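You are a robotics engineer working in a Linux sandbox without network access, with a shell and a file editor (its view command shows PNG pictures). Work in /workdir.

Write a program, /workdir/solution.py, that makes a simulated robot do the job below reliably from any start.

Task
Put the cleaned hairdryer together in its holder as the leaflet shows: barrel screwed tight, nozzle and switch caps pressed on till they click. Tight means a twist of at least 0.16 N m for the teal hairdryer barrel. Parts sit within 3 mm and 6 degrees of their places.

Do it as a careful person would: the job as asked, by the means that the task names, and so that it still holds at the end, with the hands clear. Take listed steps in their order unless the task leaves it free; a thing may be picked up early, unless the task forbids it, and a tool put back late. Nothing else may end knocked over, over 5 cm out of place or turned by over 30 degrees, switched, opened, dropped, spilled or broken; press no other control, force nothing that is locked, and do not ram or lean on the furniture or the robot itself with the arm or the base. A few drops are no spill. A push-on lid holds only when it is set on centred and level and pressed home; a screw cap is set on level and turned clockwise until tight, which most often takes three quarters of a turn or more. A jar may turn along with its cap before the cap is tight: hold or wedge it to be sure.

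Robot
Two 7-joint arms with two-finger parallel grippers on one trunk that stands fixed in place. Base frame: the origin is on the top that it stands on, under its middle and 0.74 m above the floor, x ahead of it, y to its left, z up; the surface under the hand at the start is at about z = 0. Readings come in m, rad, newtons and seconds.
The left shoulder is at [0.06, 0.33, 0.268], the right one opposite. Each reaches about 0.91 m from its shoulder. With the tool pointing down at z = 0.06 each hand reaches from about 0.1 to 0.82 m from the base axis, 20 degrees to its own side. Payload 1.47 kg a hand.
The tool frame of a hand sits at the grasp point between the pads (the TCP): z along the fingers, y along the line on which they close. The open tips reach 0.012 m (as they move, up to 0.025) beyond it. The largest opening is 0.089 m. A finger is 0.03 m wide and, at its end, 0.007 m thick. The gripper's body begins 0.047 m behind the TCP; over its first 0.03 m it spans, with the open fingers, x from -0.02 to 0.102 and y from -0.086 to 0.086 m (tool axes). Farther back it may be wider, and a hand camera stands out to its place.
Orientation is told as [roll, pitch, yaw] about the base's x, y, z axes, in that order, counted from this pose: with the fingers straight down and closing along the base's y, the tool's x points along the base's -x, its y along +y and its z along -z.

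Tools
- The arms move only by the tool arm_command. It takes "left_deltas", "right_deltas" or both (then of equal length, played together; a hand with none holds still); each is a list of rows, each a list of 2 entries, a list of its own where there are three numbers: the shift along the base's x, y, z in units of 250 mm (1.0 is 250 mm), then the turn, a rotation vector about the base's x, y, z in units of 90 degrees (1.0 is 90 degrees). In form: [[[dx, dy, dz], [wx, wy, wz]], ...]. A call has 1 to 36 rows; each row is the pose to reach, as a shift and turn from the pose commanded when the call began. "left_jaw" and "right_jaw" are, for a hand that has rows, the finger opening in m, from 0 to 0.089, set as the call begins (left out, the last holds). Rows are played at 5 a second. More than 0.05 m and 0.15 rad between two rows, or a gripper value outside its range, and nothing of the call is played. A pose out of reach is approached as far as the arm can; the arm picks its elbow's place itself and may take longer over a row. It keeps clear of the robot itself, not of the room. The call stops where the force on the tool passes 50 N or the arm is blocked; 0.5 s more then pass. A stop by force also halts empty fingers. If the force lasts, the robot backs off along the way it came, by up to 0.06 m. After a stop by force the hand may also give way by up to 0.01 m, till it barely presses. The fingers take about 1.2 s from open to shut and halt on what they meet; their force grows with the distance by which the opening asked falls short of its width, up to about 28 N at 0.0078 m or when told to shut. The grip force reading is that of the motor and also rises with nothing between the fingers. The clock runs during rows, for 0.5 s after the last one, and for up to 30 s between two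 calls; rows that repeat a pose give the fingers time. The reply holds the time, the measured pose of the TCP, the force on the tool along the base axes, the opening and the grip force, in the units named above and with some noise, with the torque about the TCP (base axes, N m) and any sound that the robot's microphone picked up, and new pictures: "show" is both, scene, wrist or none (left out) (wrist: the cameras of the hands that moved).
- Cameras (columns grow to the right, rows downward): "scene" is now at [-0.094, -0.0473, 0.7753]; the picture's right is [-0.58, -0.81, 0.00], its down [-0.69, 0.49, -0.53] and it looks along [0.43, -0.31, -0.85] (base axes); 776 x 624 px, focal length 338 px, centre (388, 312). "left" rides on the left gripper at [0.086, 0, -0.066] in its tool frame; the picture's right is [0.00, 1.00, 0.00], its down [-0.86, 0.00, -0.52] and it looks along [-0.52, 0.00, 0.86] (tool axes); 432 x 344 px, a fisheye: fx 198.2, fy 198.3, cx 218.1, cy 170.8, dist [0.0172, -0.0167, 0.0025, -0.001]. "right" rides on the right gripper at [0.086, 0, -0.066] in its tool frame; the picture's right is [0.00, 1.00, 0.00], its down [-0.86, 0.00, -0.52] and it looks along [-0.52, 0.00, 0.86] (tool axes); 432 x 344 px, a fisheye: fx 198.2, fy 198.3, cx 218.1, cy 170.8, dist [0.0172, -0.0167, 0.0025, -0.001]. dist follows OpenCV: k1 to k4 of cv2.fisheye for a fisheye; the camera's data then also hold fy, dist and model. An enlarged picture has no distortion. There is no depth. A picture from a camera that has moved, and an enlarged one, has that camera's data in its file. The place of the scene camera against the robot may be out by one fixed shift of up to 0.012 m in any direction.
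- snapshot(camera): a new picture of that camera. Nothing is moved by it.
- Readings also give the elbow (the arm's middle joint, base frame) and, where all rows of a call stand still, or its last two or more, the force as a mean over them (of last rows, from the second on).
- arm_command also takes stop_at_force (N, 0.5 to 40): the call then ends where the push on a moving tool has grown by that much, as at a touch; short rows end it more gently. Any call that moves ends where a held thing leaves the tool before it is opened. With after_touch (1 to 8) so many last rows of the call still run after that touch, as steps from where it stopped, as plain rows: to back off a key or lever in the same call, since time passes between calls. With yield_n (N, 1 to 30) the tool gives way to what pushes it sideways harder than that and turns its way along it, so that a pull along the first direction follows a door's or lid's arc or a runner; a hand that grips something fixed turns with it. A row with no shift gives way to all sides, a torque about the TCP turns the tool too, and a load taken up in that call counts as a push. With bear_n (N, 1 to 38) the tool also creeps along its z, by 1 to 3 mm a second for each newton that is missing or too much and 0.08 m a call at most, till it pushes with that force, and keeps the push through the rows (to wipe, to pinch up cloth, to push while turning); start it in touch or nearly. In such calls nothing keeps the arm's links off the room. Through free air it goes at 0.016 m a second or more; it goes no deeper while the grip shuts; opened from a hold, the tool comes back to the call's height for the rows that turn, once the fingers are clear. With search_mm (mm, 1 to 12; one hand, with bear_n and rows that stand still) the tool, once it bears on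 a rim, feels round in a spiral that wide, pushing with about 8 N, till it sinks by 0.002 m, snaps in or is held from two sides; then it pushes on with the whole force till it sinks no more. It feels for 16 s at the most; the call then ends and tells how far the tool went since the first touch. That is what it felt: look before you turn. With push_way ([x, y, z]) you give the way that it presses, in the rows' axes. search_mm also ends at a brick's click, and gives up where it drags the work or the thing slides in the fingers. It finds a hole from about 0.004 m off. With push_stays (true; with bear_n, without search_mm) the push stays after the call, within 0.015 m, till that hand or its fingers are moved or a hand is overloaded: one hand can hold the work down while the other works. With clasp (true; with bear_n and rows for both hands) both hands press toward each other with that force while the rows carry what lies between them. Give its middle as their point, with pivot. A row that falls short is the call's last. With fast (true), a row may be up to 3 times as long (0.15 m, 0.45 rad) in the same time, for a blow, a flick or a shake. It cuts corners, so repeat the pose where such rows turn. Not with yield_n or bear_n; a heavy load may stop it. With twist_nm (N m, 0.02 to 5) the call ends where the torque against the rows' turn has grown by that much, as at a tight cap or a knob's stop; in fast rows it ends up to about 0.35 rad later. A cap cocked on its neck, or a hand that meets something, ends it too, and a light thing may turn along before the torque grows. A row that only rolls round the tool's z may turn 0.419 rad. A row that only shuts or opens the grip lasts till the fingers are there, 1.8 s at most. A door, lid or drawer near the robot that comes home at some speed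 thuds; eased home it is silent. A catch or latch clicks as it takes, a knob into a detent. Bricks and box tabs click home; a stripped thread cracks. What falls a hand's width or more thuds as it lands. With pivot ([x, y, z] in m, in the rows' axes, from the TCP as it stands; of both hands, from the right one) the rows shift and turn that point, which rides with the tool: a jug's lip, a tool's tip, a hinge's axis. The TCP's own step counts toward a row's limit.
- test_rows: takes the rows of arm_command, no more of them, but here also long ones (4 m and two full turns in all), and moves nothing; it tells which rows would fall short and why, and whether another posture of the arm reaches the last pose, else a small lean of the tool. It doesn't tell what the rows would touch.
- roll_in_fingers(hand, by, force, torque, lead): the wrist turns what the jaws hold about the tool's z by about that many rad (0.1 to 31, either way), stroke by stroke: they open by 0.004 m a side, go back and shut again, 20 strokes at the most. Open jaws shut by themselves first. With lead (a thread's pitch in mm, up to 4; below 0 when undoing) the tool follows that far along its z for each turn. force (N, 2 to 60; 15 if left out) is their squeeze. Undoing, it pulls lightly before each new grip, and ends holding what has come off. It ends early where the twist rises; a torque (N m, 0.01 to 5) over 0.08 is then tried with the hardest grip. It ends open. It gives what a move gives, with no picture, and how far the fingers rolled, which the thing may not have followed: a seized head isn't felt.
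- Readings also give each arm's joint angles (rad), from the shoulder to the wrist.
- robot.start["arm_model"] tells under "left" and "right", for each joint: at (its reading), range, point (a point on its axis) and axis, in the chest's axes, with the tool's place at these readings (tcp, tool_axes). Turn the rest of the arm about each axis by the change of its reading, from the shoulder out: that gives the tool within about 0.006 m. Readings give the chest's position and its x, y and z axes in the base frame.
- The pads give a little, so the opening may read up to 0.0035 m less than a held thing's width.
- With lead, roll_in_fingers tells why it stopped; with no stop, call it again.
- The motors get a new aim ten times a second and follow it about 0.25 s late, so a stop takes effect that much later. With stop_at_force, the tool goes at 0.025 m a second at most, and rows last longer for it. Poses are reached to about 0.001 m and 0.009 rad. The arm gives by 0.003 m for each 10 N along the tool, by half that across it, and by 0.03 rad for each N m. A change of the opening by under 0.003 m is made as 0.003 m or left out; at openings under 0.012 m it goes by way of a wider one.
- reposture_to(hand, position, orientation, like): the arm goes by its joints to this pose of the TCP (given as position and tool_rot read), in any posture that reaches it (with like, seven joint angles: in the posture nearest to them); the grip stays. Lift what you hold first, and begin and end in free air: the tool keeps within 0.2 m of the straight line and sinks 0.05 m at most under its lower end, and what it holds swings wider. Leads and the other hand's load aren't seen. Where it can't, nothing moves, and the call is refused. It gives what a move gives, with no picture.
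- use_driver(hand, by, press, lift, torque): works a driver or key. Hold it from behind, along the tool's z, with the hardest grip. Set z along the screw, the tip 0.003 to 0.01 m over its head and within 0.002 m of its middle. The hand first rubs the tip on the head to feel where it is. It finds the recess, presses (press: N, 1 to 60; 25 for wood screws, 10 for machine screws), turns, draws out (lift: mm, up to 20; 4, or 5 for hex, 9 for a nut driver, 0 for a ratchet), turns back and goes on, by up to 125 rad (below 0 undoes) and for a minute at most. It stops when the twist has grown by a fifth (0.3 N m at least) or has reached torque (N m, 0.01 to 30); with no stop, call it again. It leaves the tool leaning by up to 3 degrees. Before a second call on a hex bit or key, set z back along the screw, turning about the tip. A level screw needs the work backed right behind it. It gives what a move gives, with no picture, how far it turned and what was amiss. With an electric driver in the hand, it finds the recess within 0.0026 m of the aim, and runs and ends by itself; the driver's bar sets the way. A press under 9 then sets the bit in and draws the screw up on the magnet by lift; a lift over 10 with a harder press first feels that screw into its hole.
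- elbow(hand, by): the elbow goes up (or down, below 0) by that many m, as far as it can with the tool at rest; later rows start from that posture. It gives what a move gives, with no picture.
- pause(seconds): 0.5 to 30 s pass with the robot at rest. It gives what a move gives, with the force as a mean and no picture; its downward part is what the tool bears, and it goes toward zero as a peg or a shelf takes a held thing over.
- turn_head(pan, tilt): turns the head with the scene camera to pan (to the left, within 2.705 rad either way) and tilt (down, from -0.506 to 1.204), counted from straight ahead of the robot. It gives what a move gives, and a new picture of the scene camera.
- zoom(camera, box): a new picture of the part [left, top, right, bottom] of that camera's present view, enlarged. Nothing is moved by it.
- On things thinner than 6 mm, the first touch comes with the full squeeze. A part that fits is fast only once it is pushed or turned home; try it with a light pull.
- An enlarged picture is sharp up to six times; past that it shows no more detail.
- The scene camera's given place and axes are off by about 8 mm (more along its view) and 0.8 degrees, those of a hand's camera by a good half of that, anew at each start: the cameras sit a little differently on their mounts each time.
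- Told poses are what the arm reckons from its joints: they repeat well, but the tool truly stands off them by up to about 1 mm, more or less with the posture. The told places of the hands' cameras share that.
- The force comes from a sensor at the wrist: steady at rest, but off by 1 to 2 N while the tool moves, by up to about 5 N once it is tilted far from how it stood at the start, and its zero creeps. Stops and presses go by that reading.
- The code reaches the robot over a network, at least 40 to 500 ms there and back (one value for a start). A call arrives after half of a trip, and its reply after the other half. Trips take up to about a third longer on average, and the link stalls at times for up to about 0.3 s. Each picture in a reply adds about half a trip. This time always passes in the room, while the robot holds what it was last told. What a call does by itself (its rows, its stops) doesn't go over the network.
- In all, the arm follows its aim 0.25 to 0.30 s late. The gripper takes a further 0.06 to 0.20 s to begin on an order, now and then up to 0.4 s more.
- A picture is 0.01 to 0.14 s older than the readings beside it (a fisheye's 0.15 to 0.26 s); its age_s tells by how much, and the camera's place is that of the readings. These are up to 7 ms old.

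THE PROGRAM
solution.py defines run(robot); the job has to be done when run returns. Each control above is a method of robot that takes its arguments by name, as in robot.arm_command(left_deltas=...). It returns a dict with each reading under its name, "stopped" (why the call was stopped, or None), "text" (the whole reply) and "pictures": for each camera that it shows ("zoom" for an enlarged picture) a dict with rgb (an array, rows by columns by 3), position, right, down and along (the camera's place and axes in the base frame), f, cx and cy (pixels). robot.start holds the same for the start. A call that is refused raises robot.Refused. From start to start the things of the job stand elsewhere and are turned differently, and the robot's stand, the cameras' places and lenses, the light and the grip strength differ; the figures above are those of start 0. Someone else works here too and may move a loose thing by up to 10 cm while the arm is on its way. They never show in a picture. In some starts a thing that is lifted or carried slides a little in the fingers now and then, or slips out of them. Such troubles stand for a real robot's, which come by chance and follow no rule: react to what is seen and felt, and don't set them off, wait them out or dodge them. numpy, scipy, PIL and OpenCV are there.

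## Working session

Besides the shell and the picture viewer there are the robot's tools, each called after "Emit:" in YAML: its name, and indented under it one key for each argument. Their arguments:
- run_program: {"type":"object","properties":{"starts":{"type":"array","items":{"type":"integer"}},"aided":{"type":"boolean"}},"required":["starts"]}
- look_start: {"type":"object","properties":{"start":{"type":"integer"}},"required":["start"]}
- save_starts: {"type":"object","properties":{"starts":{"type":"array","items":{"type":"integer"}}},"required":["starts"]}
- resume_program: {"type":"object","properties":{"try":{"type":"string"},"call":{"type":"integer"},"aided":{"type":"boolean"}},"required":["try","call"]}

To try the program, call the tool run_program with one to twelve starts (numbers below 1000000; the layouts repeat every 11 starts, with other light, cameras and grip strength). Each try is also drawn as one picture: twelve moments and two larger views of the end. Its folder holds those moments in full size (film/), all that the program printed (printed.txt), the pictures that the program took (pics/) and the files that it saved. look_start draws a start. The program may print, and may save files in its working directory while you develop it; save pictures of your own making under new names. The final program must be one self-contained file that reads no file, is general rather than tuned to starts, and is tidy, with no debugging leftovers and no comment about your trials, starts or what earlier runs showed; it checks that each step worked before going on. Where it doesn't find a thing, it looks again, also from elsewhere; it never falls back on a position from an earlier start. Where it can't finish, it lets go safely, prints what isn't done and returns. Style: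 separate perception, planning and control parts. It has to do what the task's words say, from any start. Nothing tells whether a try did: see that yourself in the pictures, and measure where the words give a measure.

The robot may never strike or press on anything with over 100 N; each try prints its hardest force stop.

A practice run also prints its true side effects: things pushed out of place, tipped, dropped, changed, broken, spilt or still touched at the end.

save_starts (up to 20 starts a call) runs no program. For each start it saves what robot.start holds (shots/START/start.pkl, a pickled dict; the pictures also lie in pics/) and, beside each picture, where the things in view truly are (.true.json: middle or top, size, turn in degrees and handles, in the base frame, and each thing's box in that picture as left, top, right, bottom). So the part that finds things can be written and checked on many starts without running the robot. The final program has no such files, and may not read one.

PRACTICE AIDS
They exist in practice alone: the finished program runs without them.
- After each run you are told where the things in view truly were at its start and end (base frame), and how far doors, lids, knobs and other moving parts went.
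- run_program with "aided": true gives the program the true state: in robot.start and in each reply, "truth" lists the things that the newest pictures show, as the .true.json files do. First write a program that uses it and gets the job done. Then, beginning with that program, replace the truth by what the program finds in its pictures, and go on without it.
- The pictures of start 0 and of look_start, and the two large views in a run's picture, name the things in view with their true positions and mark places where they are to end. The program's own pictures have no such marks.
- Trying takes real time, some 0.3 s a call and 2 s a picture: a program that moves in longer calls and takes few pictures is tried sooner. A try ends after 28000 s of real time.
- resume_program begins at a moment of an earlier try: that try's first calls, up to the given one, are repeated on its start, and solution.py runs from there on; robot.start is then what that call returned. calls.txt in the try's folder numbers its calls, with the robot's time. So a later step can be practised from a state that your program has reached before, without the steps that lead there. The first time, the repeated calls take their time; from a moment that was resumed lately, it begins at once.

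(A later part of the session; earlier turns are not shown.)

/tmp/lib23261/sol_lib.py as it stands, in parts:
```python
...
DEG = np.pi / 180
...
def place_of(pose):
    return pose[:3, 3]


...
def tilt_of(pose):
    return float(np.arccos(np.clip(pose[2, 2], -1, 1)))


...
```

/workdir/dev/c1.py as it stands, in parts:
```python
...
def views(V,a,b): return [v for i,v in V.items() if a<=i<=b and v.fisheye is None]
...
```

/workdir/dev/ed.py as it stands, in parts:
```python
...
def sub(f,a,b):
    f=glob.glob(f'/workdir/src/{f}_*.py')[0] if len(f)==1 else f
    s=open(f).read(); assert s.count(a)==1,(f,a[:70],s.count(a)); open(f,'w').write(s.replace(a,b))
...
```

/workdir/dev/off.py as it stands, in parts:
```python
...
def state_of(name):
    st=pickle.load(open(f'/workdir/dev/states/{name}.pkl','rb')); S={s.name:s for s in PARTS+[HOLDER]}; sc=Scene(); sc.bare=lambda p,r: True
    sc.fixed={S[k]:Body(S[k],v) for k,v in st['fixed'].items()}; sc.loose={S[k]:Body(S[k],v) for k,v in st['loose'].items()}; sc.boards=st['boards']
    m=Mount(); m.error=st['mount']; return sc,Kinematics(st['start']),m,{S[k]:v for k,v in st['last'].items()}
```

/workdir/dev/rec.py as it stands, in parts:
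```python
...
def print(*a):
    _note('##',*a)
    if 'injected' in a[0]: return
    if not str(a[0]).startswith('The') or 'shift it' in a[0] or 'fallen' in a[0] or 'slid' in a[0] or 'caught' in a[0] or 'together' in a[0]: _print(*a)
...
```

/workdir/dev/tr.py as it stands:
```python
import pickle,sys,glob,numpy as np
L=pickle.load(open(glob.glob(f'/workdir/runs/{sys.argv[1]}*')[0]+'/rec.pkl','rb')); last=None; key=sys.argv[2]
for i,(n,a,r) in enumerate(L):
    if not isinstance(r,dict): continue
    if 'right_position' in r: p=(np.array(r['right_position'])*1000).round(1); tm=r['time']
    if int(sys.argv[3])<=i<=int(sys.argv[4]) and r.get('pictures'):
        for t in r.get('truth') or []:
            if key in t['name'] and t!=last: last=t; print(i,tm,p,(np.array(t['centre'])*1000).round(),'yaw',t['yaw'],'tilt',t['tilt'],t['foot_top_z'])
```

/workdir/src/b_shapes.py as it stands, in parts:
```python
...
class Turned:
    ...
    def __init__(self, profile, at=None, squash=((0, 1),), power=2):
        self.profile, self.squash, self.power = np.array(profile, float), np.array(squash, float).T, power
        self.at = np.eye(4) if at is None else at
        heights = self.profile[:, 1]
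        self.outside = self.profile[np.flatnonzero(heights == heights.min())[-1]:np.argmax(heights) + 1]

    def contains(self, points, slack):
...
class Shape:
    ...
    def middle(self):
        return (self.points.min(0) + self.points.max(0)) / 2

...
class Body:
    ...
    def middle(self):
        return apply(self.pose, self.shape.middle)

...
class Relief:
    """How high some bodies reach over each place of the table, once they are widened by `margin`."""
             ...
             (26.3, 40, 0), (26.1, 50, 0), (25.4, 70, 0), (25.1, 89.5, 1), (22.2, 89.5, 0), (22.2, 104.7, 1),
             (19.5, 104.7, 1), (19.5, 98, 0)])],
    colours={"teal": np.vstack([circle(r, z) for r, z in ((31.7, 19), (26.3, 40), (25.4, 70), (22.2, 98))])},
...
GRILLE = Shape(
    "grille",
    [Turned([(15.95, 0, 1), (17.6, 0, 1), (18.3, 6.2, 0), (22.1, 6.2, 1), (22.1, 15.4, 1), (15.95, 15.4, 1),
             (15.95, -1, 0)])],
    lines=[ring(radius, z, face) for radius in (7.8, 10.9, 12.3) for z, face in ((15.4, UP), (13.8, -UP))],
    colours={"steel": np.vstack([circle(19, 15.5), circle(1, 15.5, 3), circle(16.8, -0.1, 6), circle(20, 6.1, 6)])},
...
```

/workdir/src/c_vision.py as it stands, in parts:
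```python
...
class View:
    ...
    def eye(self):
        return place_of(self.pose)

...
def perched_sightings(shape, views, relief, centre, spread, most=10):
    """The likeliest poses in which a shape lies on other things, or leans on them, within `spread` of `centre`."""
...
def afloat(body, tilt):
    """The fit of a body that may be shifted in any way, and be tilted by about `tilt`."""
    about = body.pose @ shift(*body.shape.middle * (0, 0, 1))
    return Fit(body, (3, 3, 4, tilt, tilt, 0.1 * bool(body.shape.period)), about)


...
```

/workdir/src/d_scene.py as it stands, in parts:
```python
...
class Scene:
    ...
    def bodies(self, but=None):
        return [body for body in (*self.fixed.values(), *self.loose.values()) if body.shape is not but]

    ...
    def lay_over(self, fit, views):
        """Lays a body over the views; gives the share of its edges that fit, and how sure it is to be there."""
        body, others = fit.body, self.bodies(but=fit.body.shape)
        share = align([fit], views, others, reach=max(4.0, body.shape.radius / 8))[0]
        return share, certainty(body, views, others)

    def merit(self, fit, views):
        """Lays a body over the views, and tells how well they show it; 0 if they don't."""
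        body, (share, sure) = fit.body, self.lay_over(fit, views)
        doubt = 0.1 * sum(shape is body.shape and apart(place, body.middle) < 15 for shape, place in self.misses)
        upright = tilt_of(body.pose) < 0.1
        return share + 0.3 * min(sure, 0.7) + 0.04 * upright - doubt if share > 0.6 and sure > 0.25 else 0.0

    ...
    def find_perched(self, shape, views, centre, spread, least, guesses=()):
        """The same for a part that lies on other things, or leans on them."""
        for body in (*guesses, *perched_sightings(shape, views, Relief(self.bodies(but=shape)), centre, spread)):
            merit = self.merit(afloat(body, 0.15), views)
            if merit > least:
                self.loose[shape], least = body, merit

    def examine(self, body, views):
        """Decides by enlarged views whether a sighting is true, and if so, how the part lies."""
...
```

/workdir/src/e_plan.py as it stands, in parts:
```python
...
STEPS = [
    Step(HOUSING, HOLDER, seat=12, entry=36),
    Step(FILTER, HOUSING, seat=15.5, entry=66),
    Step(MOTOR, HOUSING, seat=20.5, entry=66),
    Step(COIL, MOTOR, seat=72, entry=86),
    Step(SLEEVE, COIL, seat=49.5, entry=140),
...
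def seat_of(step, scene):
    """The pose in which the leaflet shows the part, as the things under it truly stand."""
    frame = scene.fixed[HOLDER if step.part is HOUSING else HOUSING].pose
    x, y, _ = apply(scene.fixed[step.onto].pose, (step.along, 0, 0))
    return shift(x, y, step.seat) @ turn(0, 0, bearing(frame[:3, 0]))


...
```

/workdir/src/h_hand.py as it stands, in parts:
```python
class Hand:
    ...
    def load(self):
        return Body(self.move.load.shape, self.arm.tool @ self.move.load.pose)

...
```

```bash
cd /workdir/dev; cat t8.py; cat off.py; cat inject.py; cat build.sh; cat ed.py; cat c1.py; cat rec.py; cat state.py
```

```text
from c1 import *
def show(sc,part):
    b=sc.loose.get(part); print(part.name,b and (b.middle.round(1),round(tilt_of(b.pose)/DEG),round(bearing(b.pose[:3,2])/DEG)),'%.0fs'%(time.time()-t))
lo=Scene.lay_over
def lay(s,f,v):
    r=lo(s,f,v); r[0]>0.6 and print('   ',f.body.middle.round(),'t%.0f'%(tilt_of(f.body.pose)/DEG),'s%.2f c%.2f'%r); return r
Scene.lay_over=lay
sc,K,m,last=state_of('029_start47_360'); L,V,T=load('029_start47',m); t=time.time()
sc.find_perched(GRILLE,views(V,375,381),place_of(seat_of(STEPS[6],sc)),25,SURE); show(sc,GRILLE)
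sc,K,m,last=state_of('029_start46_70'); L,V,T=load('029_start46',m); t=time.time(); vs=views(V,70,75)
sc.find(HOUSING,vs,last[HOUSING],180,LIKELY); show(sc,HOUSING); sc.examine(sc.loose.pop(HOUSING),vs); show(sc,HOUSING)
sc,K,m,last=state_of('029_start48_440'); L,V,T=load('029_start48',m); t=time.time(); vs=views(V,440,450); sc.loose[NOZZLE].pose[:2,3]=355.5,-544.7
sc.find(GRILLE,vs,last[GRILLE],180,LIKELY); show(sc,GRILLE); sc.examine(sc.loose.pop(GRILLE),vs); show(sc,GRILLE)
# offline helpers: loads the src parts and recorded runs
import glob,pickle,sys,time,os
_src=''.join(open(f).read() for f in sorted(glob.glob('/workdir/src/[a-z]_*.py')))
_d='/tmp/lib%d'%os.getpid(); os.makedirs(_d,exist_ok=True); open(_d+'/sol_lib.py','w').write(_src); sys.path.insert(0,_d)
from sol_lib import *
from view import sheet
from recs import read
np.set_printoptions(precision=2,suppress=True,linewidth=170)
def tool_of(r,h='right'):
    T=np.eye(4); T[:3,:3]=Rotation.from_euler('xyz',r[h+'_tool_rot']).as_matrix(); return shift(*np.array(r[h+'_position'])*1000)@T@turn(0,np.pi,0)
def load(run,mount=None):
    L=read(run); mount=mount or Mount(); V={}; truth={}
    for i,(n,a,r) in enumerate(L):
        if not isinstance(r,dict): continue
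        if 'right_position' in r: hand=Body(gripper(round(r['right_grip_width']*1000)),tool_of(r))
        for t in r.get('truth') or []: truth.setdefault(t['name'],t)
        for k,p in (r.get('pictures') or {}).items():
            if i and k!='scene' and a.get('camera')!='scene': V[i]=View(p,mount,hand); V[i].truth=r.get('truth'); V[i].name=str(i)
    return L,V,truth
def load_old(run,mount,w=89):
    V={}
    for l in pickle.load(open(f'/workdir/runs/{run}/log.pkl','rb')):
        if l.get('pose') is None: continue
        T=shift(*l['pose'][0]*1000); T[:3,:3]=l['pose'][1]; v=View(l['pic'],mount,Body(gripper(w),T)); v.name=l['name']; v.truth=l.get('truth'); V[l['name']]=v
    return V
def true_body(shape,truth):
    truth=list(truth.values()) if isinstance(truth,dict) else truth
    key=shape.name.replace(' cap',' switch cap'); t=[t for t in truth if key in t['name']]
    if not t: return None
    t=t[0]; c=np.array(t['centre'])*1000; T=shift(*c)@turn(0,0,t['yaw']*DEG)
    T=T@shift(-62 if shape is HOUSING else 0,0,-t['size'][2]*500)
    if abs(T[2,3])<1.2: T[2,3]=0
    b=Body(shape,T); b.tilt=t['tilt']; b.centre=c; return b
def overlay(view,bodies,scale=1,crop=None,others=()):
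    im=cv2.resize(view.rgb,None,fx=scale,fy=scale,interpolation=cv2.INTER_CUBIC); us=[]
    for b in bodies:
        p,w=outline(b,view.eye,[b,view.hand,*others]); u=(view.project(p)+0.5)*scale-0.5; us.append(u)
        for a in u:
            if np.abs(a).max()<1e4: cv2.circle(im,(int(a[0]*16),int(a[1]*16)),14,(0,255,0),-1,cv2.LINE_AA,4)
    if crop:
        c=np.vstack(us); c=((c.min(0)+c.max(0))/2).astype(int); im=cv2.getRectSubPix(im,(crop,crop),(float(c[0]),float(c[1])))
    return im
import json
def load_pics(run,mount,w=lambda i:89):
    d=glob.glob(f'/workdir/runs/{run}*')[0]; V={}; s=pickle.load(open('/workdir/shots/1/start.pkl','rb')); cam=inverse(tool_of(s))@View(s['pictures']['right'],mount,None).told
    for f in sorted(glob.glob(d+'/pics/*.png')):
        i=int(os.path.basename(f)[:3])
        if i and 'scene' not in f:
            p=json.load(open(f[:-4]+'.json')); p['rgb']=cv2.imread(f)[...,::-1].copy(); v=View(p,mount,None); v.hand=Body(gripper(w(i)),v.told@inverse(cam)); v.name=str(i); V[i]=v
    return V
def mt(M): return np.r_[place_of(M.error),turn_between(np.eye(4),M.error)*1000]
def state_of(name):
    st=pickle.load(open(f'/workdir/dev/states/{name}.pkl','rb')); S={s.name:s for s in PARTS+[HOLDER]}; sc=Scene(); sc.bare=lambda p,r: True
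    sc.fixed={S[k]:Body(S[k],v) for k,v in st['fixed'].items()}; sc.loose={S[k]:Body(S[k],v) for k,v in st['loose'].items()}; sc.boards=st['boards']
    m=Mount(); m.error=st['mount']; return sc,Kinematics(st['start']),m,{S[k]:v for k,v in st['last'].items()}

# ---- dev: drops injected into carries
_RATE=0.5; _DROPS={}; _carry=Hand.carry; _RNG=[None]; _AT=['']
def _i(a): return ','.join('%d'%round(x) for x in a)
def _drop_carry(s):
    arm=s.arm; part=s.move.load.shape
    if _RNG[0] is None: _RNG[0]=np.random.default_rng(int(arm.robot.start['pictures']['right']['rgb'].sum())+_SALT)
    if _DROPS.get(part,0)>=1 or _RNG[0].random()>_RATE: return _carry(s)
    _DROPS[part]=_DROPS.get(part,0)+1
    tool,way=arm.tool,s.move.carry
    poses=through([tool]+straight(tool,at_height(tool,way[0][2,3]),12)+way[1:],25)
    k=int(_RNG[0].integers(7,23)); poses+=poses[-1:]*30
    arm.follow(poses[:k]); arm.holds=False; at=s.load.middle
    arm.follow(through([arm.tool]+poses[k:k+3],25),right_jaw=min(s.move.grip.width+22,89)/1000)
    arm.follow([arm.tool]*2)
    _AT[0]='drop %s'%_i(at); _note('INJECT',part.name,k,len(poses)-30,at.round())
    s.scout.lose(part,s.load.middle); s.move=None
    raise Setback('injected')
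Hand.carry=_drop_carry
_locate=Scout.locate
def _seen(s,part):
    key=part.name.replace(' cap',' switch cap')
    for n,a,r in s.arm.robot.log[::-1]:
        for t in (r.get('truth') or []) if isinstance(r,dict) else []:
            if key in t['name']: return np.array(t['centre'])*1000,t['tilt']
def _locate2(s,step):
    try: _locate(s,step)
    finally:
        b=s.scene.loose.get(step.part) or s.scene.fixed.get(step.part); t=_seen(s,step.part)
        ok=b and t and apart(b.middle,t[0])<(8 if step.part is not HOUSING else 12) and abs(tilt_of(b.pose)/DEG-t[1])<8
        m=[_N[0],step.part.name,_AT[0],'>',b and _i([*b.middle,tilt_of(b.pose)/DEG])]+([] if ok else ['TRUTH',t and _i([*t[0],t[1]])]); _note('LOCATED',*m); _print(*m); _AT[0]=''
Scout.locate=_locate2
_SALT=0
#!/bin/bash
cd /workdir
if [ "$1" = clean ]; then cat src/[a-z]_*.py > solution.py; else cat src/[a-z]_*.py dev/rec.py ${1:+dev/$1.py} > solution.py; fi
python3 -m py_compile solution.py && wc -l solution.py
import glob
def sub(f,a,b):
    f=glob.glob(f'/workdir/src/{f}_*.py')[0] if len(f)==1 else f
    s=open(f).read(); assert s.count(a)==1,(f,a[:70],s.count(a)); open(f,'w').write(s.replace(a,b))
def between(f,a,z,b):
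    "replaces from the start of a up to (not including) z"
    f=glob.glob(f'/workdir/src/{f}_*.py')[0] if len(f)==1 else f
    s=open(f).read(); assert s.count(a)==1,(f,a[:70],s.count(a)); i=s.index(a); j=s.index(z,i+1) if z else len(s); open(f,'w').write(s[:i]+b+s[j:])
# coil test set
from off import *
import re
def mount_of(run):
    l=[x for x in open(glob.glob(f'/workdir/runs/{run}*')[0]+'/dev.txt') if ' mount ' in x][1]
    v=[float(x) for x in re.findall(r'-?\d+\.\d*',l)]; m=Mount(); m.error=shift(*v[:3])@turn(*np.array(v[3:])/1000); return m
def views(V,a,b): return [v for i,v in V.items() if a<=i<=b and v.fisheye is None]
if __name__=='__main__':
  ims=[]
  for run,cases in (('025_start23',[((1,42),(429,92)),((281,281),(429,92)),((285,285),(429,92)),((293,305),(251,-646)),((313,313),(251,-646)),((315,315),(251,-646))]),
                  ('025_start13',[((1,42),(431,14)),((128,134),(347,-2)),((146,146),(347,-2)),((154,166),(398,-562)),((174,174),(398,-562)),((176,176),(398,-562)),((184,184),(398,-562)),((188,188),(398,-562))])):
    L,V,T=load(run,mount_of(run))
    for (a,b),c in cases:
        sc=Scene(); vs=views(V,a,b); out=[]; best=None
        for rest in COIL.rests:
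            for body in sightings(resting(COIL,rest,c),vs,40,most=2):
                r=sc.lay_over(on_table(body),vs); r[0]>0.5 and out.append('%s %s h%.0f s%.2f c%.2f'%(rest,body.middle[:2].round(1),bearing(body.pose[:3,2])/DEG,*r))
                if best is None or r[0]>best[0]: best=(r[0],body)
        print(run[-2:],a,len(vs),' | '.join(out))
        if len(vs)==1 and best: ims.append(overlay(vs[0],[best[1]]))
  cv2.imwrite('/workdir/pics/v.png',np.vstack([np.hstack(ims[r*4:r*4+4]) for r in range(2)])[...,::-1])


# ---- dev recorder
import pickle as _pickle, time as _time, traceback as _tb
np.set_printoptions(precision=2,suppress=True,linewidth=200)
_Q=[0]; _LOG=[]; _N=[0]; _print=print
def _note(*a): _LOG.append('%d '%_N[0]+' '.join(str(x) for x in a))
def print(*a):
    _note('##',*a)
    if 'injected' in a[0]: return
    if not str(a[0]).startswith('The') or 'shift it' in a[0] or 'fallen' in a[0] or 'slid' in a[0] or 'caught' in a[0] or 'together' in a[0]: _print(*a)
class _Rec:
    def __init__(s,robot): s._r=robot; s.start=robot.start; s.Refused=robot.Refused; s.log=[('start',{},robot.start)]
    def __getattr__(s,n):
        f=getattr(s._r,n)
        def call(**k):
            try: r=f(**k)
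            except s.Refused as e:
                s.log.append((n,k,str(e))); _N[0]+=1; _note('REFUSED',e); raise
            s.log.append((n,k,r)); _N[0]+=1
            if 'right_joint angles' in r: _Q[0]=r['right_joint angles']
            if n=='test_rows' and 'every row' not in r['text']: _note('test:',r['text'][:300].replace('\n',' | '))
            if n=='reposture_to': _note('REPOSTURE',k,r['right_joint angles'],r['stopped'])
            if n=='arm_command':
                x=[l for l in r['text'].split('\n') if not l.startswith(('left','right','chest','head ','time'))]
                o={a:b for a,b in k.items() if 'deltas' not in a}
                if x or o: _note('  cmd',o,np.array(r['right_position'])*1000,'F',r['right_contact_force'],'T',r['right_ft_torque'],'w',r['right_grip_width'],'q7',r['right_joint angles'][6],x)
            return r
        return call
def _wrap(owner,name,say):
    f=owner[name] if isinstance(owner,dict) else getattr(owner,name)
    def g(*a,**k):
        r=f(*a,**k); say(r,*a,**k); return r
    if isinstance(owner,dict): owner[name]=g
    else: setattr(owner,name,g)
def _p(T): return '%s h%.0f l%.0f tw%.0f'%(place_of(T).round(),heading_of(T)/DEG,lean_of(T)/DEG,ring_place(T)[1]/DEG)
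_wrap(Scene,'lay_over',lambda r,s,f,v: (len(v)<5 or r[0]>0.55) and _note('laid',f.body.shape.name,len(v),f.body.middle,'tilt %.0f'%(tilt_of(f.body.pose)/DEG),'share %.2f c %.2f'%r))
_wrap(Scene,'find',lambda r,s,p,*a,**k: _note('FIND',p.name,'%.2f'%r,p in s.loose))
_wrap(Scene,'gone',lambda r,s,v,*a: _note('overview',[(b.shape.name,round(certainty(b,[v],s.bodies(but=b.shape)),2)) for b in s.loose.values() if v.frames(v.project(b.middle),20)]))
_wrap(Scene,'calibrate',lambda r,s,b,v,**k: _note('mount',place_of(v[0].mount.error),turn_between(np.eye(4),v[0].mount.error)*1000))
_wrap(globals(),'is_seated',lambda r,st,b,sc: _note('seated',st.part.name,r,b.place-axis_of(st,sc),'tilt %.1f'%(tilt_of(b.pose)/DEG)))
_wrap(Planner,'next_move',lambda m,s,*a: _note('PLAN',s.step.part.name,m and (_p(m.fetch[-1]),'->',_p(m.tool),m.seats),np.array(_Q[0])))
_wrap(Planner,'nudge',lambda m,s: _note('NUDGE',s.step.part.name,m and (_p(m.fetch[-1]),m.stroke.round(),m.on_top)))
_wrap(Scene,'find_perched',lambda r,s,p,*a,**k: _note('PERCHED',p.name,p in s.loose and (s.loose[p].middle.round(1),round(tilt_of(s.loose[p].pose)/DEG))))
_wrap(globals(),'find_in_hand',lambda r,b,v,*a,**k: _note('in hand',b.shape.name,'share %.2f'%r[0],'change',(apply(r[1],b.shape.middle)-b.middle)@v.hand.pose[:3,:3],turn_between(b.pose,r[1])@v.hand.pose[:3,:3]/DEG))
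_run=run
def run(robot):
    R=_Rec(robot); t=_time.process_time()
    try: _run(R)
    except Exception:
        _note(_tb.format_exc()); _print(_tb.format_exc()[-600:])
    finally:
        if type(robot).__name__!='Replay': _pickle.dump([(n,a,{**r,'pictures':{k:{**p,'rgb':None} for k,p in (r.get('pictures') or {}).items()}} if isinstance(r,dict) else r) for n,a,r in R.log],open('rec.pkl','wb'))
        open('dev.txt','w').write('\n'.join(_LOG)+'\n'); _print('cpu %.0f s, calls %d'%(_time.process_time()-t,len(R.log)-1))
# state.py RUN CALL: replays the run's own program and saves the scene at that call as /workdir/dev/states/RUN_CALL.pkl
import sys,glob,pickle,os,importlib.util,numpy as np
from recs import read
run,upto=sys.argv[1],int(sys.argv[2]); d=glob.glob(f'/workdir/runs/{run}*')[0]
spec=importlib.util.spec_from_file_location('old',d+'/solution.py'); old=importlib.util.module_from_spec(spec); sys.modules['old']=old; spec.loader.exec_module(old)
class Stop(BaseException): pass
class Replay:
    class Refused(Exception): pass
    log=[]
    def __init__(s,L): s.L=L; s.i=0; s.start=L[0][2]
    def __getattr__(s,n):
        def call(**k):
            if s.i>=upto or s.i+1>=len(s.L) or s.L[s.i+1][0]!=n: print('replay ends at',s.i,n); raise Stop
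            s.i+=1; return s.L[s.i][2]
        return call
old._print=lambda *a: None
L=read(run); job=old.Job(Replay(L))
try: job.run()
except Stop: pass
sc=job.scene; s0=L[0][2]
st=dict(fixed={k.name:b.pose for k,b in sc.fixed.items()},loose={k.name:b.pose for k,b in sc.loose.items()},boards=sc.boards.round(1),mount=job.arm.mount.error,
  last={k.name:v for k,v in job.scout.last_seen.items()},start={**{k:v for k,v in s0.items() if k not in('pictures','truth','text')},'pictures':{k:{**p,'rgb':p['rgb'].shape} for k,p in s0['pictures'].items()}})
os.makedirs('states',exist_ok=True); pickle.dump(st,open(f'states/{run}_{upto}.pkl','wb')); print(list(st['fixed']),list(st['loose']),st['last'])
```

```bash
cd /workdir/dev; python3 - <<'E'
from ed import *
sub('b',"""        heights = self.profile[:, 1]
        self.outside = self.profile[np.flatnonzero(heights == heights.min())[-1]:np.argmax(heights) + 1]
""","""        heights = self.profile[:np.argmax(self.profile[:, 1]) + 1, 1]
        self.outside = self.profile[np.flatnonzero(heights == heights.min())[-1]:len(heights)]
""")
sub('b',"(15.95, -1, 0)","(15.95, 0, 0)")
E
time python3 t8.py
```

```text
grille None 4s
    [ 218. -135.   27.] t0 s0.67 c0.45
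housing (array([ 218.4, -135.5,   26.8]), 0, 0) 1s
    [ 218. -134.   27.] t0 s0.69 c0.49
    [ 220. -135.   31.] t12 s0.92 c0.68
housing (array([ 220. , -134.6,   30.7]), 12, 132) 5s
    [ 324. -510.    8.] t0 s0.81 c0.48
    [ 323. -511.    8.] t0 s0.85 c0.50
    [ 325. -506.    8.] t0 s0.73 c0.43
    [ 332. -502.   22.] t90 s0.62 c0.27
    [ 319. -521.   22.] t90 s0.62 c0.23
    [ 332. -515.   22.] t90 s0.62 c0.17
    [ 323. -511.    8.] t180 s0.87 c0.57
    [ 319. -508.    8.] t180 s0.76 c0.55
    [ 319. -508.    8.] t180 s0.76 c0.55
grille (array([ 322.6, -510.7,    7.7]), 180, 0) 4s
    [ 325. -508.    8.] t0 s0.79 c0.46
    [ 324. -511.    8.] t0 s0.84 c0.47
    [ 322. -505.    8.] t0 s0.71 c0.43
    [ 332. -503.   22.] t90 s0.65 c0.27
    [ 328. -501.   22.] t90 s0.67 c0.20
    [ 323. -511.    8.] t180 s0.87 c0.57
    [ 323. -511.    8.] t180 s0.87 c0.56
    [ 318. -511.    8.] t180 s0.76 c0.53
    [ 323. -511.    7.] t178 s0.89 c0.55
grille (array([ 322.6, -510.7,    7.7]), 180, 0) 8s
real	0m19.418s
user	0m19.597s
sys	0m0.480s
```

```bash
cd /workdir/dev; python3 tr.py 029_start47 grille 360 390 | tail -3; cat > t9.py <<'E'
from c1 import *
sc,K,m,last=state_of('029_start47_360'); L,V,T=load('029_start47',m); t=time.time()
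vs=views(V,375,381); print(len(vs),[v.eye.round() for v in vs])
c=place_of(seat_of(STEPS[6],sc)); print(c, GRILLE.radius, list(s.name for s in sc.fixed))
R=Relief(sc.bodies(but=GRILLE))
for b in perched_sightings(GRILLE,vs,R,c,25):
    p=b.middle.round(); tl=tilt_of(b.pose)/DEG
    r=sc.lay_over(afloat(b,0.15),vs); print(p,round(tl),'->',b.middle.round(),round(tilt_of(b.pose)/DEG),np.round(r,2))
E
python3 t9.py
```

```text
360 721.5 [ 337.7 -442.6  270. ] [ 339. -340.  167.] yaw -163.0 tilt 42 [0.143, 0.192]
4 [array([ 271., -272.,  279.]), array([ 381., -259.,  278.]), array([ 404., -401.,  277.]), array([ 257., -390.,  278.])]
[ 334.7  -339.14  154.5 ] 23.402991261802413 ['holder', 'housing', 'filter', 'motor', 'coil', 'sleeve', 'barrel']
[ 339. -339.  168.] 25 -> [ 338. -340.  167.] 33 [0.46 0.43]
[ 334. -339.  174.] 139 -> [ 335. -339.  172.] 138 [0.47 0.37]
[ 332. -339.  176.] 127 -> [ 332. -339.  175.] 127 [0.32 0.28]
[ 341. -344.  171.] 165 -> [ 341. -344.  170.] 168 [0.33 0.32]
[ 330. -333.  178.] 114 -> [ 330. -333.  178.] 113 [0.31 0.23]
[ 341. -333.  176.] 89 -> [ 342. -332.  175.] 90 [0.35 0.2 ]
[ 348. -346.  170.] 152 -> [ 348. -347.  171.] 152 [0.32 0.19]
[ 346. -328.  183.] 101 -> [ 346. -329.  182.] 99 [0.28 0.06]
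[ 350. -351.  182.] 101 -> [ 350. -351.  183.] 100 [0.29 0.08]
[ 325. -342.  177.] 89 -> [ 326. -342.  175.] 92 [0.36 0.1 ]
```

```bash
cd /workdir/dev; python3 - <<'E'
from ed import *
sub('b',"(19.5, 104.7, 1), (19.5, 98, 0)]","(19.5, 104.7, 1), (19.5, 86, 0)]")
E
cat >> t9.py <<'E'
    for k in range(2):
        r=sc.lay_over(afloat(b,0.15),vs); print('      ->',b.middle.round(),round(tilt_of(b.pose)/DEG),np.round(r,2))
E
python3 t9.py | head -14
```

```text
4 [array([ 271., -272.,  279.]), array([ 381., -259.,  278.]), array([ 404., -401.,  277.]), array([ 257., -390.,  278.])]
[ 334.7  -339.14  154.5 ] 23.402991261802413 ['holder', 'housing', 'filter', 'motor', 'coil', 'sleeve', 'barrel']
[ 339. -339.  168.] 25 -> [ 338. -340.  167.] 33 [0.46 0.43]
      -> [ 339. -340.  168.] 41 [0.78 0.47]
      -> [ 339. -340.  168.] 42 [0.81 0.48]
[ 334. -339.  174.] 139 -> [ 335. -339.  172.] 138 [0.47 0.37]
      -> [ 335. -339.  172.] 138 [0.47 0.38]
      -> [ 335. -339.  172.] 138 [0.47 0.38]
[ 339. -339.  168.] 13 -> [ 338. -340.  168.] 12 [0.35 0.35]
      -> [ 338. -340.  167.] 16 [0.39 0.37]
      -> [ 338. -340.  167.] 26 [0.42 0.44]
[ 348. -346.  170.] 152 -> [ 348. -347.  171.] 152 [0.32 0.19]
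      -> [ 348. -347.  171.] 153 [0.32 0.2 ]
      -> [ 349. -346.  171.] 154 [0.3  0.18]
```

```bash
cd /workdir/dev; python3 - <<'E'
from ed import *
sub('d',"""            merit = self.merit(afloat(body, 0.15), views)
            if merit > least:
                self.loose[shape], least = body, merit

    def examine""","""            merit = [self.merit(afloat(body, 0.15), views) for _ in range(3)][-1]
            if merit > least:
                self.loose[shape], least = body, merit

    def examine""")
E
time python3 t8.py | grep -v '^  '; cat exp1.py | head -70; cp -r ../src ../src_030
```

```text
grille (array([ 338.8, -339.7,  167.6]), 42, 175) 8s
housing (array([ 218.4, -135.5,   26.8]), 0, 0) 1s
housing (array([ 220. , -134.6,   30.7]), 12, 132) 11s
grille (array([ 322.6, -510.7,    7.7]), 180, 0) 4s
grille (array([ 322.6, -510.7,    7.7]), 180, 0) 10s

# ---- experiment: tumble parts, find them, stand them up again
def _truth(job,part):
    r=job.arm.robot.snapshot(camera='right'); key=part.name.replace(' cap',' switch cap')
    return ([t for t in r.get('truth') or [] if key in t['name']] or [None])[0]
def _tumble(job,step,tilt,high):
    part=step.part; body=job.scene.loose[part]; job.arm.ascend(); pl=job.planner(step); opts=list(grasps(body)); C=pl.costs(opts)
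    for k in np.argsort(C):
        grip,tool=opts[k]
        if not np.isfinite(C[k]) or abs(lean_of(tool))<(tilt-62.5)*DEG: continue
        m=Move(grip,way_down(tool,backed(tool)),Body(part,inverse(tool)@body.pose))
        if gripper(round(grip.width+2)).contains(m.load.points).any(): continue
        for h in high:
            goals=[(moved(g,UP*h),c) for g,c in pl.rests(m,tilt)]
            if pl.completes(m,tool,goals) and pl.fetches(m):
                job.hand.pick(m); job.hand.carry(); job.arm.go([m.tool],10); b=job.hand.release(); job.scout.lose(part,b.middle); _note('TUMBLED',part.name,tilt,h); return b.middle
    _note('no tumble',part.name)
def _exp(job):
    job.clear_idle_arm(); job.scout.find_all(); v=_VARIANT(job); _note('variant',v)
    for step in _STEPS:
        part=step.part; at=None
        for _ in range(3):
            try: at=_tumble(job,step,*((90,(2,12,25)) if v==0 else (116,(12,25,45)))); break
            except Setback as e: _note('setback',e); job.free_hand(step); job.scout.locate(step)
        if at is None: continue
        for n in range(5):
            try:
                job.free_hand(step)
                if part not in job.scene.loose:
                    ok=job.scout.search_near(part,job.scout.last_seen[part]); job.scout.hover(job.scout.last_seen[part]); t=_truth(job,part)
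                    b=job.scene.loose.get(part); _note('FOUND',part.name,b and (b.middle,round(tilt_of(b.pose)/DEG),round(bearing(b.pose[:3,2])/DEG)),'TRUTH',t and (t['centre'],t['tilt'],t['yaw']))
                    if t and t['tilt']>20:
                        c=np.array(t['centre'])*1000; job.scout.hover(c); job.scout.look_around(Body(part,shift(*(c-part.middle))),130,[-1.5,1.5]); _note('LOOKED')
                    if not ok or (t and abs(t['tilt']-tilt_of(b.pose)/DEG)>25):
                        if t: job.scene.loose[part]=Body(part,shift(*(np.array(t['centre'])*1000-part.middle)))
                        break
                if tilt_of(job.scene.loose[part].pose)<0.1: break
                job.arm.ascend(); pl=job.planner(step); m=pl.next_move([])
                if not m: break
                job.hand.pick(m); job.hand.carry(); job.check_load(pl); job.hand.set_down(); t=_truth(job,part); _note('SET',round(tilt_of(m.goal)/DEG),'TRUTH',t and (t['centre'],t['tilt'],t['yaw']))
            except Setback as e: _note('setback',e)
_STEPS=[STEPS[i] for i in (1,2,3,4,6,7,8,9)]
_VARIANT=lambda job: 0 if job.scene.fixed[HOLDER].place[1]>-150 else 1
Job.run=_exp
Planner.seats=lambda s,m: []
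real	0m33.229s
user	0m33.320s
sys	0m0.630s
```

```bash
cd /workdir; dev/build.sh inject
```

```text
2183 solution.py
```

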